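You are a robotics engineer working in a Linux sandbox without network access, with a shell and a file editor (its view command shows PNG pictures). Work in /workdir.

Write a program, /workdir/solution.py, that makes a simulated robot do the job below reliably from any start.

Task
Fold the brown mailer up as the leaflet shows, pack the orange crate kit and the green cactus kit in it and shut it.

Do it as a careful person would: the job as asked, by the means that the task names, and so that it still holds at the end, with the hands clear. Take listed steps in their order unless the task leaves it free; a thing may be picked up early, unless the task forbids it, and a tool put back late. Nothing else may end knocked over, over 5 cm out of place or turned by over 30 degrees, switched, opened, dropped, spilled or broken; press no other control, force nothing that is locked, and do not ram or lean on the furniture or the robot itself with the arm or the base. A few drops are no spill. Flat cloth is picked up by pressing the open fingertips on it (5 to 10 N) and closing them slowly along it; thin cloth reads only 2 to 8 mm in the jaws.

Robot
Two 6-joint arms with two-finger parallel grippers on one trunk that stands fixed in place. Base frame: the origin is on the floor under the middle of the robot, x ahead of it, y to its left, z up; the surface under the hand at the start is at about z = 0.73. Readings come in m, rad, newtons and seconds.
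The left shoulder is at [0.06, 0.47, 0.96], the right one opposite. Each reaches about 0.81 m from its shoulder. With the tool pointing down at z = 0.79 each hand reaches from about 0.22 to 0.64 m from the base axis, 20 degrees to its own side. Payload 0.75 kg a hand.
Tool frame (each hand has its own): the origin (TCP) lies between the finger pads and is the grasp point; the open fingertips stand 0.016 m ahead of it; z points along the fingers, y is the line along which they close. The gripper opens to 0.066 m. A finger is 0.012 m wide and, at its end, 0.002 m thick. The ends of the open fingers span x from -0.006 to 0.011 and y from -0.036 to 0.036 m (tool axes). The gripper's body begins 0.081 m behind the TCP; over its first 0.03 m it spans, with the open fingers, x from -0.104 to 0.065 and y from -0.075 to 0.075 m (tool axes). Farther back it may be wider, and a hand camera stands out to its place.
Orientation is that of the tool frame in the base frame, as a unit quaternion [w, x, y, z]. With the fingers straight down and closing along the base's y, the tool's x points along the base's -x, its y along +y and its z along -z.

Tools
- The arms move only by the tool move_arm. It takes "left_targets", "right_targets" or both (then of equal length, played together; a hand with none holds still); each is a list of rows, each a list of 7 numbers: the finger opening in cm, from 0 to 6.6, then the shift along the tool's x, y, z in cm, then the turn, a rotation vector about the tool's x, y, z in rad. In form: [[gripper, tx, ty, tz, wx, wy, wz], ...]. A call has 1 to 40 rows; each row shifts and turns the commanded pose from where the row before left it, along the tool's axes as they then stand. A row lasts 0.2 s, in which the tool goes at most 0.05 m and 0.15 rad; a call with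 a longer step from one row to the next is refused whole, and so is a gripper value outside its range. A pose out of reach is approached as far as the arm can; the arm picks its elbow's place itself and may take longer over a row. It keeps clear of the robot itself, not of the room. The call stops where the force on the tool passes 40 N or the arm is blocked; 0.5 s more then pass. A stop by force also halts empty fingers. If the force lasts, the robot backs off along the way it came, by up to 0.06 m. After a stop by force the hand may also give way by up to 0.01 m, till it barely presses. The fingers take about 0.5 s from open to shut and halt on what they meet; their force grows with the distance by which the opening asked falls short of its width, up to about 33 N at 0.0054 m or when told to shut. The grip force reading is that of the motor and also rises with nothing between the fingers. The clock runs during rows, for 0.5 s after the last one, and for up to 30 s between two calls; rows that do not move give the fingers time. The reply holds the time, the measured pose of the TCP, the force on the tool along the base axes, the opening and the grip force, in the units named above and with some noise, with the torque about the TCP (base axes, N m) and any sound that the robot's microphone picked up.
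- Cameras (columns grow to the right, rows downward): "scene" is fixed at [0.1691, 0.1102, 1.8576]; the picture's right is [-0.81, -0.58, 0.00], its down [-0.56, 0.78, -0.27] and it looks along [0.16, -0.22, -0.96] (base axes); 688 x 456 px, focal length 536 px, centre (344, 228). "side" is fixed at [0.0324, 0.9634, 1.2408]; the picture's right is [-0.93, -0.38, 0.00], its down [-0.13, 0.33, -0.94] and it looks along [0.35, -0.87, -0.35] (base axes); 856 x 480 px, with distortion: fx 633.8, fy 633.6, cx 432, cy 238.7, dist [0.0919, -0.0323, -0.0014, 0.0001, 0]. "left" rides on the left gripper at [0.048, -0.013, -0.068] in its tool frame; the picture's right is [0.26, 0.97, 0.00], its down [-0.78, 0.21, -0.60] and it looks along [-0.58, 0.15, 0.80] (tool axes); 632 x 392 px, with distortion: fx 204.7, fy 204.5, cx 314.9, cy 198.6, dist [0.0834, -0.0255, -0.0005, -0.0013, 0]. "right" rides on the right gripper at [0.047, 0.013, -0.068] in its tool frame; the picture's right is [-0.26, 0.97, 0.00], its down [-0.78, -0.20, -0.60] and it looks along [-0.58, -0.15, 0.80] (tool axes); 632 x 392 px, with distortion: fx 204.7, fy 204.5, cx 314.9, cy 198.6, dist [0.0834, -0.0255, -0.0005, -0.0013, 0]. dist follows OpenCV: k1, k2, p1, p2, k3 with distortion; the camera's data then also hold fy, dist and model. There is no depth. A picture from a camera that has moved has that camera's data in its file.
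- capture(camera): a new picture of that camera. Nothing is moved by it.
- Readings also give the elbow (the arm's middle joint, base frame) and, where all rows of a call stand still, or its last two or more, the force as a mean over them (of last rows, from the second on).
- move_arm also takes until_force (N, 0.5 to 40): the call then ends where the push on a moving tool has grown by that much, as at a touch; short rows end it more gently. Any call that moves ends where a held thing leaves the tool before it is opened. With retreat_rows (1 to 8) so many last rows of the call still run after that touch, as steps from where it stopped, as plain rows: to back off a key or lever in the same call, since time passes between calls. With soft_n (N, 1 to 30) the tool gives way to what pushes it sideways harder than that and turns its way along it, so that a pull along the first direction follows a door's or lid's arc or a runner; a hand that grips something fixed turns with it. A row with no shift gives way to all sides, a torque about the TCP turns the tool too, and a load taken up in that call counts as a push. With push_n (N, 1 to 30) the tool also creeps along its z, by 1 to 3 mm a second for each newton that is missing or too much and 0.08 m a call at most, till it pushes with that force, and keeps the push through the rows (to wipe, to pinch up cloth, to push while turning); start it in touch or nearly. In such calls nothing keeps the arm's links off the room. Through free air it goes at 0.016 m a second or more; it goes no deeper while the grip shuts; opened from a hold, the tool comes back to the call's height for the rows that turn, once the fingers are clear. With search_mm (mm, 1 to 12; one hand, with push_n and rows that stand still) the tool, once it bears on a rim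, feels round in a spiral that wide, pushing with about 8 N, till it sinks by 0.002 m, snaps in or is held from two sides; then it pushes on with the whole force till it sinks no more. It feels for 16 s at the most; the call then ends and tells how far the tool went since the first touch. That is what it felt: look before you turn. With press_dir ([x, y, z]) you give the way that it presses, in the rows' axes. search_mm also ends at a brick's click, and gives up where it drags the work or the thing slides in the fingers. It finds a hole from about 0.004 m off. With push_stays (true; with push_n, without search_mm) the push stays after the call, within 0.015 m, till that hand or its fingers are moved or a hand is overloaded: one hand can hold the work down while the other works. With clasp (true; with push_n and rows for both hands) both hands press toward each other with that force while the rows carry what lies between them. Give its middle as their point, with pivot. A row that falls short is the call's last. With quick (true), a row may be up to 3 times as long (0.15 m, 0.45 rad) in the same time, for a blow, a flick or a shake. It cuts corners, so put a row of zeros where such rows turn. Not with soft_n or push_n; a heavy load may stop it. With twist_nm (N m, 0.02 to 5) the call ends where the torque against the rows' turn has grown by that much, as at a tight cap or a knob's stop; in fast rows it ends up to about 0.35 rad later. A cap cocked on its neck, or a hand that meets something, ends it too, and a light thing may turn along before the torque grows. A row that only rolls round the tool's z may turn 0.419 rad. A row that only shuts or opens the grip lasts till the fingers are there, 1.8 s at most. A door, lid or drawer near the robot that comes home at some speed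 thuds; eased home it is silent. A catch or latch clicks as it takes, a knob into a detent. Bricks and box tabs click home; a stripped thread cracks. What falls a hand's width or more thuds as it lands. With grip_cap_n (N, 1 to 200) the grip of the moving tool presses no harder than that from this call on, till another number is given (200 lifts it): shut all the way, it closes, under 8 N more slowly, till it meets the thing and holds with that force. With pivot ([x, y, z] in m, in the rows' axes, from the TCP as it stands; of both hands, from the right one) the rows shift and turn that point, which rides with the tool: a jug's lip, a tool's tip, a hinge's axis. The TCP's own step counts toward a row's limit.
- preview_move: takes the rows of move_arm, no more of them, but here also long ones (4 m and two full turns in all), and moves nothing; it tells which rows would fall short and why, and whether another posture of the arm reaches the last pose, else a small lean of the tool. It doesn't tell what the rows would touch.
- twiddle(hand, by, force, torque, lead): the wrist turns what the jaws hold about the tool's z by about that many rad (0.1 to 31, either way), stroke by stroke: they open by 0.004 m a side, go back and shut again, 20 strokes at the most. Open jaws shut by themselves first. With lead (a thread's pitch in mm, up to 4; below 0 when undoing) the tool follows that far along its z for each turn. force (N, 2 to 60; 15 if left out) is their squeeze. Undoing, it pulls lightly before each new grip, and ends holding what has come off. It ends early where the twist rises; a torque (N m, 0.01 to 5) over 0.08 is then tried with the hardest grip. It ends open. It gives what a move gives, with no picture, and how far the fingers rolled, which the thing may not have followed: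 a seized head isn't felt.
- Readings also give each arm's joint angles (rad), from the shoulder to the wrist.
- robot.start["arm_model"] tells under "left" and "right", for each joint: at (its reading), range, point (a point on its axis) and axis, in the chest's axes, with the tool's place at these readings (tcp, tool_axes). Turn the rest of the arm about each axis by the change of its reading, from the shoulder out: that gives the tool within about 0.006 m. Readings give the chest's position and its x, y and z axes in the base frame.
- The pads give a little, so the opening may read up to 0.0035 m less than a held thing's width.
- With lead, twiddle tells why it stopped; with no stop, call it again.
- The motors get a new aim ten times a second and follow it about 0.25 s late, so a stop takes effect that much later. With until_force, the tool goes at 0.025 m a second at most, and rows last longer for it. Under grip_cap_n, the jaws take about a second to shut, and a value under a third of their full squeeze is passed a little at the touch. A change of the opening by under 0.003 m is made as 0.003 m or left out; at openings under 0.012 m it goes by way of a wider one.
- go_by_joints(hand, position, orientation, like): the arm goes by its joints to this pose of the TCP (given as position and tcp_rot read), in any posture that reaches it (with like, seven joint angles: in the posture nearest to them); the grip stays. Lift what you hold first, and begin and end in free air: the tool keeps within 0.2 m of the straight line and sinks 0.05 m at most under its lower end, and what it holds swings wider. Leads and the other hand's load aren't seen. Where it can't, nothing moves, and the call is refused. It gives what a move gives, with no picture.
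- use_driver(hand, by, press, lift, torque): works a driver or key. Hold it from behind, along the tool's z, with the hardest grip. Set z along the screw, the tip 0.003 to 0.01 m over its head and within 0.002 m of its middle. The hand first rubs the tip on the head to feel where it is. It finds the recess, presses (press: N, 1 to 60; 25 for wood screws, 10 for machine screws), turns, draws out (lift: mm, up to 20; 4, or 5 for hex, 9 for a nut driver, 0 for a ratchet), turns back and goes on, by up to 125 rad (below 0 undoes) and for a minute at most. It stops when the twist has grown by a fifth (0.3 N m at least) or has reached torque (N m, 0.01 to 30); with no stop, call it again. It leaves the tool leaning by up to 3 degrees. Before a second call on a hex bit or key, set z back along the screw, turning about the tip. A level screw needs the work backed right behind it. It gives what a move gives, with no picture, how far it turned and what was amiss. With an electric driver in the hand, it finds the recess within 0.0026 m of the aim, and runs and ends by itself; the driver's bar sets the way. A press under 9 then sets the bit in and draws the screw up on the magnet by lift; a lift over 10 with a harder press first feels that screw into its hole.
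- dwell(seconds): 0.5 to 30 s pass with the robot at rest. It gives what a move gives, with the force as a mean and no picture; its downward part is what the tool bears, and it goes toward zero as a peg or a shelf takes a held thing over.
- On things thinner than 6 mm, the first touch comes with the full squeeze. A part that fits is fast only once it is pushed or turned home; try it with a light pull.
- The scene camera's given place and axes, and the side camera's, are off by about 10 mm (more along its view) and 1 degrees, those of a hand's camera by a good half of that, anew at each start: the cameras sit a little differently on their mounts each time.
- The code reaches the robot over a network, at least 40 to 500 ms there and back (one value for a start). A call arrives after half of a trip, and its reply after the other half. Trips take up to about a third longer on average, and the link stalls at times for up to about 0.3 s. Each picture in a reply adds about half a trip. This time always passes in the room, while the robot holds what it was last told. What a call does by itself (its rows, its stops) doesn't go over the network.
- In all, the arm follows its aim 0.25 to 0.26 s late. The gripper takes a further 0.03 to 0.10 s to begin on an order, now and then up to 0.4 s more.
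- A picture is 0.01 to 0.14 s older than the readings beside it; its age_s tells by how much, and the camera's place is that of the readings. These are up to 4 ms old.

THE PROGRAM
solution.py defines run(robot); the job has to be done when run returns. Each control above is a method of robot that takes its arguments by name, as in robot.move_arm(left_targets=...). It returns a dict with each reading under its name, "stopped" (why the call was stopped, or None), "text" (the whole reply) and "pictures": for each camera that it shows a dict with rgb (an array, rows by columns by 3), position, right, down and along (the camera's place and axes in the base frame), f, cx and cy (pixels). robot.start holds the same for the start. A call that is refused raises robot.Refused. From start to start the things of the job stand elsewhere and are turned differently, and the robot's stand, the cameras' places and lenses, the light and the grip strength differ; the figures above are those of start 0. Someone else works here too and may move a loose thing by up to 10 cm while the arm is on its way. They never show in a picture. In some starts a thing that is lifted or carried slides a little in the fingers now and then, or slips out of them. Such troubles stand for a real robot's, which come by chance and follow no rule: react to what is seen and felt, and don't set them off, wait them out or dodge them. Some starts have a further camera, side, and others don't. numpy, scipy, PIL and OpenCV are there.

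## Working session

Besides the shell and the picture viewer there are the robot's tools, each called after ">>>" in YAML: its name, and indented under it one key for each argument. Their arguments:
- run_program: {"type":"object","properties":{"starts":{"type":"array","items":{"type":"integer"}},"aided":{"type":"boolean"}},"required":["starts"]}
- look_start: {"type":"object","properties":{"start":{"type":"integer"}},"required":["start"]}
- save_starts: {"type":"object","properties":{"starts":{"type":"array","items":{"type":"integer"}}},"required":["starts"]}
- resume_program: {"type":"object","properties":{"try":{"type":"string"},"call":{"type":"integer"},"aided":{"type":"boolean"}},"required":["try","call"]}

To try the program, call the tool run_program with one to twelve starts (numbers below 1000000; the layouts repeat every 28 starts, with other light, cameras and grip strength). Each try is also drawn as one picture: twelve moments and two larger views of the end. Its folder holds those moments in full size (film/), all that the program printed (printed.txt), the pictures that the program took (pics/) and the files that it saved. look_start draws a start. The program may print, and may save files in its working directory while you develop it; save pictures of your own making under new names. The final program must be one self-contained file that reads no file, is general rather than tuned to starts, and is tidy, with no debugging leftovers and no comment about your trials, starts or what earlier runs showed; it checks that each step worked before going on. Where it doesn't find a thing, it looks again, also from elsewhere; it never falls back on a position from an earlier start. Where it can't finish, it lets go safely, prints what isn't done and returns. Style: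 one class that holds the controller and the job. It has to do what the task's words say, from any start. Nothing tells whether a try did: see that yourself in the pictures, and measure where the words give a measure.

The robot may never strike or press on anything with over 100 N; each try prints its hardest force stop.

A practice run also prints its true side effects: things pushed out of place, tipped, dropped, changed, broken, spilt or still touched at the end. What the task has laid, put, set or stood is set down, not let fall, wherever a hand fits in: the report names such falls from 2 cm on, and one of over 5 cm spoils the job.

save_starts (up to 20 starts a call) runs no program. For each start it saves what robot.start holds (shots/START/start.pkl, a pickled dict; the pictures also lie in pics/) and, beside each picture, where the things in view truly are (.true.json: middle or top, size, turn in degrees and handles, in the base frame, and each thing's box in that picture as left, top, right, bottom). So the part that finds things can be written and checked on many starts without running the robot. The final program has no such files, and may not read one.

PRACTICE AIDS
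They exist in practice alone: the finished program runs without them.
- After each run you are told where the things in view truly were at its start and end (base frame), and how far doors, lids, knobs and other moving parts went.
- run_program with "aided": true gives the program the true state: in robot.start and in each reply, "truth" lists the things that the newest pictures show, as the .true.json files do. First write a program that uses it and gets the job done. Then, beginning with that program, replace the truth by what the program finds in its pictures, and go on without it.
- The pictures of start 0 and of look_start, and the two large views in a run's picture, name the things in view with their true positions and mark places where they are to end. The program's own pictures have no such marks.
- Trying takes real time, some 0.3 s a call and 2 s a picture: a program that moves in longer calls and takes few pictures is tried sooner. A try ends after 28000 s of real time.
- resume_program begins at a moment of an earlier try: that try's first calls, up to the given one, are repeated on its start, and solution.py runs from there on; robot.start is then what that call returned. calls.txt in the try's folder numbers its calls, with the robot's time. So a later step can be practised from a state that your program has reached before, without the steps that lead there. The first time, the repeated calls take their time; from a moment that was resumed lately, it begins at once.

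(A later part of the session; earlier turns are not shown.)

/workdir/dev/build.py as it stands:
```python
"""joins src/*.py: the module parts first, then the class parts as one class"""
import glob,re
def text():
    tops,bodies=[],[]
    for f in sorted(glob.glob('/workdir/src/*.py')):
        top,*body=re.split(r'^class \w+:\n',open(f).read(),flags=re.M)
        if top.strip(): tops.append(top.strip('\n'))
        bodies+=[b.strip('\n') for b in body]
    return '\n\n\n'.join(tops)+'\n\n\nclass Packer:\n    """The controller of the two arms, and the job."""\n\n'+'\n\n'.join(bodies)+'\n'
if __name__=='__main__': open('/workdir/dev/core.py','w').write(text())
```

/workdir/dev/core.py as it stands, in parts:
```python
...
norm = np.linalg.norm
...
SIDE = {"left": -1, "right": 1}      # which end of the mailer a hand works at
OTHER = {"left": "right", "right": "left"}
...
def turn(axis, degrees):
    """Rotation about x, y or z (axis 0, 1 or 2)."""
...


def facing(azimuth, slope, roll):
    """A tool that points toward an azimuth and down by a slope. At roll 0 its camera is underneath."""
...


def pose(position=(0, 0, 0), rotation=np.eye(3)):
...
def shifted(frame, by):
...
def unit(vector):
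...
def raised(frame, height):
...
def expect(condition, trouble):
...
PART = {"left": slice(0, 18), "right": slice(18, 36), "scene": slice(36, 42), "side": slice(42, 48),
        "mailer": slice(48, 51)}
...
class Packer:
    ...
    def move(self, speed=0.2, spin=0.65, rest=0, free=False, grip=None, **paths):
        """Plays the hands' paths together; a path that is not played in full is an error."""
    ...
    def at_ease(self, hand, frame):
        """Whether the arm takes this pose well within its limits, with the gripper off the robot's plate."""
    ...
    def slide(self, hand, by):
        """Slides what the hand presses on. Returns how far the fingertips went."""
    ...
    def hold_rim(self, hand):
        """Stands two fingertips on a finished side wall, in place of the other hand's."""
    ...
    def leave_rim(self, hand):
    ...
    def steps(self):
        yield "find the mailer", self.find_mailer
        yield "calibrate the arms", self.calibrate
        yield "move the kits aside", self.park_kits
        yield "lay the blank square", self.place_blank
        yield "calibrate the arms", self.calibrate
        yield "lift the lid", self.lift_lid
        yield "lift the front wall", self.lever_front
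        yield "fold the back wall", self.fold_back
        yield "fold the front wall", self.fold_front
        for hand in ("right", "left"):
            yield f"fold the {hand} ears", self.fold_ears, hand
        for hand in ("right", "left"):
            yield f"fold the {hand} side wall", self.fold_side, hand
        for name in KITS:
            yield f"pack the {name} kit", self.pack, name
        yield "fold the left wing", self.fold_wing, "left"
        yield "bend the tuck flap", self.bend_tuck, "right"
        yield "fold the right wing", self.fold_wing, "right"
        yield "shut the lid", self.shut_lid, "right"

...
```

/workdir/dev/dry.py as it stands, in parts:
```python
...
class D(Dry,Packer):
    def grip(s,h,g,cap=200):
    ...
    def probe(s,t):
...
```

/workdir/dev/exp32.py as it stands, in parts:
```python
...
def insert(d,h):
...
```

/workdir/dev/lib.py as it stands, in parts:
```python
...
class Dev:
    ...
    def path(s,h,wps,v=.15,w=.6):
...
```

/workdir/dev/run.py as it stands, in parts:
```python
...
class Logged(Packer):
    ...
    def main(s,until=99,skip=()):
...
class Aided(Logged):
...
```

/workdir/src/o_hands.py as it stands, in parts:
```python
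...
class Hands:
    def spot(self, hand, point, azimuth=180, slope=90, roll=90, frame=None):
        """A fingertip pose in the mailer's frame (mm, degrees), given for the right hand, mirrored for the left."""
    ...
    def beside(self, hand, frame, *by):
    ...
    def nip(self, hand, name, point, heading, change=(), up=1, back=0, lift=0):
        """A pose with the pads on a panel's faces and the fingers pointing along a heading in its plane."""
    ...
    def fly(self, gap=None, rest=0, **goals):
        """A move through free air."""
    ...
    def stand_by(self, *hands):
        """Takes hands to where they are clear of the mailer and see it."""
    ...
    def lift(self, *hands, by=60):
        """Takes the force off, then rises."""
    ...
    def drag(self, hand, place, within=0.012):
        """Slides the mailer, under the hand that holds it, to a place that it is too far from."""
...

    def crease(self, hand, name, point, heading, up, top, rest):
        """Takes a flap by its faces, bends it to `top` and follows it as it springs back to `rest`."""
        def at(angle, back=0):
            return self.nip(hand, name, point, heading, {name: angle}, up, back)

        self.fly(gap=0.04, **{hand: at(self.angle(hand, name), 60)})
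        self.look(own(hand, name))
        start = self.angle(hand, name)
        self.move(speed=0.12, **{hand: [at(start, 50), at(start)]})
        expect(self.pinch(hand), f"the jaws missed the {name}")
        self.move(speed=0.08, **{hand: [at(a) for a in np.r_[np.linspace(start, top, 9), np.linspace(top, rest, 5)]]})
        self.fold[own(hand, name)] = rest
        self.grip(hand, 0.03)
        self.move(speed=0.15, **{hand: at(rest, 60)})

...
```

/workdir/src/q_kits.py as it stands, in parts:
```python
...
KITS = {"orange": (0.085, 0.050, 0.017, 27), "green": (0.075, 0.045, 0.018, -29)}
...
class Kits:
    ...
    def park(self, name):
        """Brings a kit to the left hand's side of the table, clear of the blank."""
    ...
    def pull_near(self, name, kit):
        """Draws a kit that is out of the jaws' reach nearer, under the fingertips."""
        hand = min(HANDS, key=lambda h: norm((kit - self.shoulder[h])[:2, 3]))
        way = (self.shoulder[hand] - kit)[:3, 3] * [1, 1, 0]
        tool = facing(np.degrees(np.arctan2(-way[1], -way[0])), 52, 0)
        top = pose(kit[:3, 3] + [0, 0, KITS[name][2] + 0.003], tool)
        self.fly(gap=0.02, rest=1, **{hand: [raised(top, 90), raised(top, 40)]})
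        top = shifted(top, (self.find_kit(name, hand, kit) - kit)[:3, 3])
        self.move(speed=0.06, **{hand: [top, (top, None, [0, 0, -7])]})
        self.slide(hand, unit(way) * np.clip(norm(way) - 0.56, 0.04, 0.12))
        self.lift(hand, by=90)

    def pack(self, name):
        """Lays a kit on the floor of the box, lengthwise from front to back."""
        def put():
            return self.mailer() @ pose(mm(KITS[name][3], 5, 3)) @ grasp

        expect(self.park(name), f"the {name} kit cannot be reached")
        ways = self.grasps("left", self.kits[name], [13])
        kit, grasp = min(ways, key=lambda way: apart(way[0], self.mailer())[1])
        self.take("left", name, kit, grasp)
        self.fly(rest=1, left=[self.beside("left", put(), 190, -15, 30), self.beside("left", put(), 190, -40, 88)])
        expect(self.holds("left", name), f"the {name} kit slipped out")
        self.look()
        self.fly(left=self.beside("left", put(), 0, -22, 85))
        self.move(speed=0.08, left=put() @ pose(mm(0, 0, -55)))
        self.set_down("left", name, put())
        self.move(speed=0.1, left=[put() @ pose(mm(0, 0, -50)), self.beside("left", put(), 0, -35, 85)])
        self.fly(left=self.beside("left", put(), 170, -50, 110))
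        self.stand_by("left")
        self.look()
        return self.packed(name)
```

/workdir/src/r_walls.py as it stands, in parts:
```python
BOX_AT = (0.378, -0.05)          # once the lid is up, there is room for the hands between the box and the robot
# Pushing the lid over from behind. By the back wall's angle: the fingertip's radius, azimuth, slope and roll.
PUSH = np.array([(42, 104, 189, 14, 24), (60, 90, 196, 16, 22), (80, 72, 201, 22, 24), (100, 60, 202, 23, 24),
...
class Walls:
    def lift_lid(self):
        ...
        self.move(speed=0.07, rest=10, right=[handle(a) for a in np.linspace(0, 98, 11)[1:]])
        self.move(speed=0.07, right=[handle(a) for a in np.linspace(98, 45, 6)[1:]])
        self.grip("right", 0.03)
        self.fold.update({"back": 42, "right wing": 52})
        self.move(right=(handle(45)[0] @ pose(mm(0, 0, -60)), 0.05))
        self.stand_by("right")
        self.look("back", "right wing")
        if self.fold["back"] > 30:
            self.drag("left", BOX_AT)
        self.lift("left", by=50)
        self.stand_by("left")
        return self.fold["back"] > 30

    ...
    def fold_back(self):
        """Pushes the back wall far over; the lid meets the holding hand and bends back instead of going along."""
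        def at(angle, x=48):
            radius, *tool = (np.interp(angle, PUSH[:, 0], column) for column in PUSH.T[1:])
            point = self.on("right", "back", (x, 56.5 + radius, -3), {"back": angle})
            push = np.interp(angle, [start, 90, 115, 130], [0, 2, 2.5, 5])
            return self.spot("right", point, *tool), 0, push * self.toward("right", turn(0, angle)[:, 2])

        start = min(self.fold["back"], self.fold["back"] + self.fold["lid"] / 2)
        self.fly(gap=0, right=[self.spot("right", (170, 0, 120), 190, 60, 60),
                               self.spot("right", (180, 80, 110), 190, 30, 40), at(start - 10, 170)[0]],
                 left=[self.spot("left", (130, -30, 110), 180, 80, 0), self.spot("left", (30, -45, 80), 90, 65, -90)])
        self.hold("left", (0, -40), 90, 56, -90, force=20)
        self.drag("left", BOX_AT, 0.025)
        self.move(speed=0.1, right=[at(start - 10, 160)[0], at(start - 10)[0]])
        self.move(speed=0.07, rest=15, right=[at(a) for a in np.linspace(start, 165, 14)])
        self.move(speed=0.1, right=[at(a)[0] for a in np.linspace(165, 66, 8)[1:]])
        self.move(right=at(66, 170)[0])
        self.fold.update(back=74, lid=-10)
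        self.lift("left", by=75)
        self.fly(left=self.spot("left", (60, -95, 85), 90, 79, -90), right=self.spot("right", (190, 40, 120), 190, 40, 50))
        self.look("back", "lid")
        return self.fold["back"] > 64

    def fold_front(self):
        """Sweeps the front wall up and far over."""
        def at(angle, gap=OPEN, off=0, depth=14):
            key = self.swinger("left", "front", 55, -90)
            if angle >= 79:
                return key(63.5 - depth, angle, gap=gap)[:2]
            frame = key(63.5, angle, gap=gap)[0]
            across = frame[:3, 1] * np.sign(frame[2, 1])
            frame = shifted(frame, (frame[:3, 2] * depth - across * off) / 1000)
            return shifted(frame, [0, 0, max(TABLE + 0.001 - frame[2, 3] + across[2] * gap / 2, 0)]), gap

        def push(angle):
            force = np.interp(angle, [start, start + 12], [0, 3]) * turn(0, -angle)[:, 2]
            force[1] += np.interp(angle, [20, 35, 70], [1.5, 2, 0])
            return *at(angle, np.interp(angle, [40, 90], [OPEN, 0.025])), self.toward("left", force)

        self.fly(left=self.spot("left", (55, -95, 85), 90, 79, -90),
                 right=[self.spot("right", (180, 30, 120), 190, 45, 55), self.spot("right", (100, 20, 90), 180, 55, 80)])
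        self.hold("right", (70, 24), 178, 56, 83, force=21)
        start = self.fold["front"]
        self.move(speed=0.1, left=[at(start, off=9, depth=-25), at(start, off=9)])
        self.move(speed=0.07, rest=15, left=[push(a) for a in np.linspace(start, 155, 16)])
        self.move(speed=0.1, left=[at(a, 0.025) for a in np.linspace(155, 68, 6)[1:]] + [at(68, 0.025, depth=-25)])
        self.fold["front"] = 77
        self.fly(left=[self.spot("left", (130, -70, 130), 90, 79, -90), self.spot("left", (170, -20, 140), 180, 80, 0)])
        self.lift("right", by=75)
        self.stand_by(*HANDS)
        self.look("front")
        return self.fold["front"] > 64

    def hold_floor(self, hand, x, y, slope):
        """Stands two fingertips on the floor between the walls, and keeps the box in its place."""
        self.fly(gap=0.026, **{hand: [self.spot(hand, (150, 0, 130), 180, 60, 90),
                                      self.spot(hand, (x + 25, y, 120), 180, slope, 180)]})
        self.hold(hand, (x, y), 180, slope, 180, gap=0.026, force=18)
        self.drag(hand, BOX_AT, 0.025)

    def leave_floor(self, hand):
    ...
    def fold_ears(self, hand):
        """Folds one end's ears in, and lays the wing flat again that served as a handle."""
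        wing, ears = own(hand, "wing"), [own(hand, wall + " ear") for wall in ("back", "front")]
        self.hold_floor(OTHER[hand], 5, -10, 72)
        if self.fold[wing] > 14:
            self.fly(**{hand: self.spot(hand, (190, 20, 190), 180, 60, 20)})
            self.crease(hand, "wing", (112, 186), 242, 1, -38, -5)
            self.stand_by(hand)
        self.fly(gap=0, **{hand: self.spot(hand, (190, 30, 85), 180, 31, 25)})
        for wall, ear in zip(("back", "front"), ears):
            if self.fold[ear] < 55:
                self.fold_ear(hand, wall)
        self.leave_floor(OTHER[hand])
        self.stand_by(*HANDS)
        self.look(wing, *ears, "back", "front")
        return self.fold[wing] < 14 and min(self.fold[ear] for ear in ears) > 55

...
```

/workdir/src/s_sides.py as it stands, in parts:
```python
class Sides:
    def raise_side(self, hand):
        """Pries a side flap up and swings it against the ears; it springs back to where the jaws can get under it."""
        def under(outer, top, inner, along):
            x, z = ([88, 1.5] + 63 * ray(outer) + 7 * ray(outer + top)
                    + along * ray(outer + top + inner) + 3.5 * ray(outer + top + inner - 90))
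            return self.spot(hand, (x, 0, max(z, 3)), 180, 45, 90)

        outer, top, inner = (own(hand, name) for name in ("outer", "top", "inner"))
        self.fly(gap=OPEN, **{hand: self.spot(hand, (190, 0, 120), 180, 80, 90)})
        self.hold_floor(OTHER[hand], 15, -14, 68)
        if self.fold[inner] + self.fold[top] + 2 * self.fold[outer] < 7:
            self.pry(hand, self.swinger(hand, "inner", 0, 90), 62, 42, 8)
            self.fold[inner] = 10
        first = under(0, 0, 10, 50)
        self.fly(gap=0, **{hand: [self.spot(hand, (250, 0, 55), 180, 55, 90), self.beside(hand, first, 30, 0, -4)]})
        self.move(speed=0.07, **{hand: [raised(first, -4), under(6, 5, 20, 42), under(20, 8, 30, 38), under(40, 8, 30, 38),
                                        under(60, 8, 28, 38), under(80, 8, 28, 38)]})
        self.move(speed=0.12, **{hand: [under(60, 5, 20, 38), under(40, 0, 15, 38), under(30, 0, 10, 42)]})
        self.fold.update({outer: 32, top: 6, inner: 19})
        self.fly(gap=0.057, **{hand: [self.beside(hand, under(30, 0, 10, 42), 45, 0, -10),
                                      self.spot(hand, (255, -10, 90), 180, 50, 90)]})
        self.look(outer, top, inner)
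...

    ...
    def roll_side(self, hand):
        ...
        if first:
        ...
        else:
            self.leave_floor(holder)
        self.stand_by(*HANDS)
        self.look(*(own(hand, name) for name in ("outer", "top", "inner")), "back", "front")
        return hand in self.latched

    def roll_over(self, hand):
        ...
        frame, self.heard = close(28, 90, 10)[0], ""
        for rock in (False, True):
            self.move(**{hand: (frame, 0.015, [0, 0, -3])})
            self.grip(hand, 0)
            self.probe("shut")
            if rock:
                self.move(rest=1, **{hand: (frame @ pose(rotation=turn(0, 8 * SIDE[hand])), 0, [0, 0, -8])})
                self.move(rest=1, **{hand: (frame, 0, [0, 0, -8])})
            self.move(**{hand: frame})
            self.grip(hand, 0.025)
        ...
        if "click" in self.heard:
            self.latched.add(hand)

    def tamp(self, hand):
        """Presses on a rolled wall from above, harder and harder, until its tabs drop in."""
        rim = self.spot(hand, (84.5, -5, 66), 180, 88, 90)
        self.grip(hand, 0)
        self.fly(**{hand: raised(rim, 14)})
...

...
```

```bash
cd /workdir && python3 - <<'E'
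def sub(p,*pairs):
    p='/workdir/src/'+p; s=open(p).read()
    for a,b in pairs:
        assert s.count(a)==1,(p,a,s.count(a)); s=s.replace(a,b)
    open(p,'w').write(s)
open('/workdir/dev/ed.py','w').write('''def sub(p,*pairs):
    p=p if p.startswith('/') else '/workdir/src/'+p; s=open(p).read()
    for a,b in pairs:
        assert s.count(a)==1,(p,a,s.count(a)); s=s.replace(a,b)
    open(p,'w').write(s)
def cut(p,a,b,new):
    p=p if p.startswith('/') else '/workdir/src/'+p; s=open(p).read(); i=s.index(a); j=s.index(b,i+1) if b else len(s)
    open(p,'w').write(s[:i]+new+s[j:])
''')
sub('o_hands.py',
('''up, top, rest):
        """Takes a flap by its faces, bends it to `top` and follows it as it springs back to `rest`."""
        def at(angle, back=0):
            return self.nip(hand, name, point, heading, {name: angle}, up, back)
''','''up, top, rest, upright=0):
        """Takes a flap of the lid by its faces, bends it to `top` and follows it as it springs back to `rest`.

        Meanwhile the back wall may be drawn upright by some degrees.
        """
        def at(angle, back=0, drawn=0):
            return self.nip(hand, name, point, heading, {name: angle, "back": self.fold["back"] + drawn}, up, back)
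'''),
('''        self.move(speed=0.08, **{hand: [at(a) for a in np.r_[np.linspace(start, top, 9), np.linspace(top, rest, 5)]]})
''','''        there, back = np.linspace([start, 0, 0], [top, 0, upright], 9), np.linspace([top, 0, upright], [rest, 0, 0], 5)
        self.move(speed=0.08, **{hand: [at(*key) for key in (*there, *back)]})
'''))
sub('r_walls.py',
('242, 1, -38, -5)','232, 1, -32, -2, 86 - self.fold["back"])'),
('''BOX_AT = (0.378, -0.05)          # once the lid is up, there is room for the hands between the box and the robot
''','''# Where the box stands for its walls, for rolling its sides and for packing: each is limited by the arms' reach.
WALLS_AT, SIDES_AT, PACKING_AT = (0.378, -0.05), (0.4, -0.045), (0.365, -0.015)
'''),
('''            self.drag("left", BOX_AT)''','''            self.drag("left", WALLS_AT)'''),
('''self.drag("left", BOX_AT, 0.025)''','''self.drag("left", WALLS_AT, 0.025)'''),
('''def hold_floor(self, hand, x, y, slope):''','''def hold_floor(self, hand, x, y, slope, place, within):'''),
('''self.drag(hand, BOX_AT, 0.025)''','''self.drag(hand, place, within)'''),
('''self.hold_floor(OTHER[hand], 5, -10, 72)''','''self.hold_floor(OTHER[hand], 5, -10, 72, WALLS_AT, 0.025)'''),
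('''        self.lift("right", by=75)
''','''        self.lift("right", by=20)
        self.move(right=self.beside("right", self.goal["right"][0], 45, -20, 60))
'''))
sub('s_sides.py',
('''self.hold_floor(OTHER[hand], 15, -14, 68)''','''self.hold_floor(OTHER[hand], 15, -14, 68, SIDES_AT, 0.02 if self.latched else 0.008)'''),
('''        else:
            self.leave_floor(holder)
''','''        else:
            if hand in self.latched:
                self.drag(holder, PACKING_AT)
            self.leave_floor(holder)
'''),
('''        for rock in (False, True):
            self.move(**{hand: (frame, 0.015, [0, 0, -3])})
            self.grip(hand, 0)
            self.probe("shut")
            if rock:
                self.move(rest=1, **{hand: (frame @ pose(rotation=turn(0, 8 * SIDE[hand])), 0, [0, 0, -8])})
                self.move(rest=1, **{hand: (frame, 0, [0, 0, -8])})
''','''        for force in (3, 8):
            self.move(**{hand: (frame, 0.015, [0, 0, -3])})
            self.grip(hand, 0)
            self.move(rest=1, **{hand: (frame, 0, [0, 0, -force])})
            self.probe("shut")
'''),
('''            self.latched.add(hand)
''','''            self.latched.add(hand)
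        self.fly(**{hand: self.spot(hand, (150, -25, 130), 180, 80, 80)})
'''),
('''        rim = self.spot(hand, (84.5, -5, 66), 180, 88, 90)
''','''        rim = self.spot(hand, (84.5, -7, 67), 180, 86, 90) @ pose(rotation=turn(1, -21))
'''))
sub('q_kits.py',
('''        expect(self.park(name), f"the {name} kit cannot be reached")
''','''        self.bring_box()
        expect(self.park(name), f"the {name} kit cannot be reached")
'''),
('''    def pack(self, name):''','''    def bring_box(self):
        """Pushes the finished tray by a side wall, should it no longer stand within both hands' easy reach."""
        way = PACKING_AT - self.state[PART["mailer"]][:2]
        if norm(way) > 0.025:
            hand = "right" if way[1] > 0 else "left"
            self.hold_rim(hand)
            self.drag(hand, PACKING_AT)
            self.leave_rim(hand)
            self.stand_by(hand)

    def pack(self, name):'''))
E
cat > dev/DRY <<'E'
#!/bin/bash
python3 /workdir/dev/build.py; python3 /workdir/dev/dry.py "$@" 2>&1 | sed -E 's/ [lr].f[+-]\/[a-z]+=[-0-9]+//g' | awk '(NF>4) || /Error|Stop|pulled/' | cut -c1-170
E
chmod +x dev/DRY; dev/DRY 21 0 14 | sed -n '14,200p'; dev/DRY $(seq -s, 0 27) 0 3 | grep -v "find the mailer\|calibrate the" | paste -sd' ' | sed 's/== //g; s/move the kits aside/k/g; s/lay the blank square/b/g' | fold -w 200
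```

```text
73 fold_front:1076 l 16 HANDS 10 cmd 30
74 fold_front:1077 l 7 HANDS 17 cmd 35 
76 fold_front:1080>lift:705 r 4 r.d405/rw=8
== 21: 8 fold the front wall 21s
96 fold_ears:1108>fold_ear:1126 r 12 r.cam/rfe=4
== 21: 9 fold the right ears 48s
113 fold_ears:1108>fold_ear:1126 l 13 l.cam/lfe=7
== 21: 10 fold the left ears 35s
141 roll_side:1189>pull_upright:1170 l 3 left REACH q3=0.55 left Q2LIM 1.15
142 roll_side:1189>pull_upright:1172 l 10 left REACH q3=0.55 left Q2LIM 1.15
146 roll_side:1190>roll_over:1227 r 6 r.d405/rw=8
147 roll_side:1190>roll_over:1229 r 3 HANDS 17 cmd 23
148 roll_side:1190>roll_over:1233 r 1 HANDS 20 cmd 26
149 roll_side:1190>roll_over:1235 r 1 HANDS 20 cmd 26
150 roll_side:1190>roll_over:1237 r 1 HANDS 20 cmd 24
151 roll_side:1190>roll_over:1233 r 1 HANDS 20 cmd 26
152 roll_side:1190>roll_over:1235 r 1 HANDS 20 cmd 28
153 roll_side:1190>roll_over:1237 r 1 HANDS 20 cmd 24
154 roll_side:1190>roll_over:1242 r 3 HANDS 20 cmd 25 
== 21: 11 fold the right side wall 75s
165 hold_floor:1090>hold:698 r 2 r.rail/lid=-1 r.rail/tuck=7 r.rail/rw=0
166 hold_floor:1090>hold:701 r 6 r.rail/lid=-1 r.rail/rw=-1
169 raise_side:1143>pry:751 lr 3 r.rail/lid=-1 r.rail/rw=-1
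170 raise_side:1143>pry:752 lr 7 r.rail/lid=-1 r.rail/rw=-1
171 raise_side:1143>pry:753 lr 3 r.rail/lid=-1 r.rail/rw=-1
178 roll_side:1190>roll_over:1223 l 7 l.d405/lw=8
179 roll_side:1190>roll_over:1227 l 6 l.d405/lw=8
180 roll_side:1190>roll_over:1229 l 3 HANDS 12 cmd 30
181 roll_side:1190>roll_over:1233 l 1 HANDS 13 cmd 31
182 roll_side:1190>roll_over:1235 l 1 HANDS 13 cmd 31
183 roll_side:1190>roll_over:1237 l 1 HANDS 13 cmd 34
184 roll_side:1190>roll_over:1233 l 1 HANDS 13 cmd 31
185 roll_side:1190>roll_over:1235 l 1 HANDS 13 cmd 28
186 roll_side:1190>roll_over:1237 l 1 HANDS 13 cmd 34
192 slide:18>slide:712 r 5 r.rail/lid=-1 r.rail/rw=-1 r.d405/ro=4 r.d405/rt=4 r.d405/front=5 r.d405/ri=6 r.d405/rfe=7
193 leave_floor:1094>lift:705 r 7 r.rail/lid=-1 r.rail/rw=-1 r.rail/tuck=7
194 roll_side:1199>leave_floor:1095 r 12 r.rail/tuck=4
== 21: 12 fold the left side wall 51s
== 21: 13 pack the orange kit 28s
== 21: 14 pack the green kit 22s
0: 2 k 36s 0: 3 b 18s 16 pull_near:17>pull_near:928 l 5 left SING q5=0.19..0.25  17 slide:18>slide:712 l 5 left SING q5=0.03..0.19  18 pull_near:930>lift:705 l 4 left SING q5=0.03..0.24     pulled ora
nge 1: 2 k 36s 1: 3 b 23s 16 pull_near:17>pull_near:928 l 5 left SING q5=0.23..0.28  17 slide:18>slide:712 l 6 left SING q5=0.03..0.23  18 pull_near:930>lift:705 l 4 left SING q5=0.03..0.25     pulled
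 green 2: 2 k 49s 2: 3 b 16s 16 pull_near:17>pull_near:928 l 5 left SING q5=0.26..0.31  17 slide:18>slide:712 l 6 left SING q5=0.03..0.26  18 pull_near:930>lift:705 l 4 left SING q5=0.03..0.24     pul
led orange 3: 2 k 39s 3: 3 b 16s 4: 2 k 39s 4: 3 b 18s 17 slide:18>slide:712 l 8 left SING q5=0.03..0.39  18 pull_near:930>lift:705 l 4 left SING q5=0.03..0.25     pulled green 5: 2 k 49s 5: 3 b 16s 6
: 2 k 49s 6: 3 b 17s 17 slide:18>slide:712 l 7 left SING q5=0.03..0.29  18 pull_near:930>lift:705 l 4 left SING q5=0.03..0.25     pulled green 7: 2 k 39s 7: 3 b 16s 8: 2 k 32s 8: 3 b 16s 17 slide:18>s
lide:712 l 8 left SING q5=0.06..0.45  18 pull_near:930>lift:705 l 4 left SING q5=0.06..0.27     pulled orange 9: 2 k 43s 9: 3 b 17s 10: 2 k 38s 10: 3 b 18s 11: 2 k 39s 11: 3 b 32s 17 slide:18>slide:71
2 l 8 left SING q5=0.03..0.41  18 pull_near:930>lift:705 l 4 left SING q5=0.03..0.25     pulled orange 12: 2 k 45s 12: 3 b 17s 13: 2 k 38s 13: 3 b 25s 17 slide:18>slide:712 l 8 left SING q5=0.03..0.41
  18 pull_near:930>lift:705 l 4 left SING q5=0.03..0.25     pulled orange 14: 2 k 44s 14: 3 b 17s 17 slide:18>slide:712 l 7 left SING q5=0.03..0.28  18 pull_near:930>lift:705 l 4 left SING q5=0.03..0.
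24     pulled orange 15: 2 k 51s 15: 3 b 16s 15 pull_near:17>pull_near:926 l 18 left SING q5=0.19..0.79  16 pull_near:17>pull_near:928 l 5 left SING q5=0.10..0.16  17 slide:18>slide:712 l 5 left SING 
q5=-0.00..0.10  18 pull_near:930>lift:705 l 4 left SING q5=-0.00..0.22     pulled orange 16: 2 k 36s 16: 3 b 16s 17: 2 k 31s 17: 3 b 23s 18: 2 k 25s 18: 3 b 17s 19: 2 k 34s 19: 3 b 16s 20: 2 k 39s 20:
 3 b 9s 21: 2 k 19s 21: 3 b 9s 22: 2 k 38s 22: 3 b 16s 23: 2 k 41s 23: 3 b 10s 24: 2 k 32s 24: 3 b 19s 25: 2 k 45s 25: 3 b 26s 26: 2 k 44s 26: 3 b 18s 27: 2 k 64s 27: 3 b 18s
```

```bash
cd /workdir && python3 - <<'E'
import sys; sys.path.insert(0,'dev')
from ed import *
cut('q_kits.py','        tool = facing(np.degrees','        self.fly(gap=0.02','''        heading = np.degrees(np.arctan2(-way[1], -way[0]))
        way = unit(way) * np.clip(norm(way) - 0.56, 0.04, 0.12)
        tops = [pose(kit[:3, 3] + [0, 0, KITS[name][2] + 0.003], facing(heading + aside, slope, 0))
                for slope in (72, 64, 56, 48) for aside in (0, 35 * SIDE[hand], -35 * SIDE[hand])]
        top = next((t for t in tops if all(self.at_ease(hand, f) for f in (t, shifted(t, way), raised(t, 90)))), None)
        expect(top is not None, f"the {name} kit is out of reach")
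''')
sub('q_kits.py',('self.slide(hand, unit(way) * np.clip(norm(way) - 0.56, 0.04, 0.12))','self.slide(hand, way)'))
sub('r_walls.py',('(0.4, -0.045)','(0.397, -0.028)'))
E
dev/DRY 1,2,3,5,7,9,12,14,15,16 0 2 | grep -v "find the mailer\|calibrate the" | paste -sd' ' | sed 's/== //g; s/move the kits aside/k/g' | fold -w 200
cat > solution.py <<'E'
import sys; sys.path.insert(0,'/workdir/dev')
from run import *
def run(robot):
    Aided(robot).main()
E
```

```text
   pulled orange 1: 2 k 36s    pulled green 2: 2 k 49s    pulled orange 3: 2 k 39s mishap: the green kit is out of reach
```

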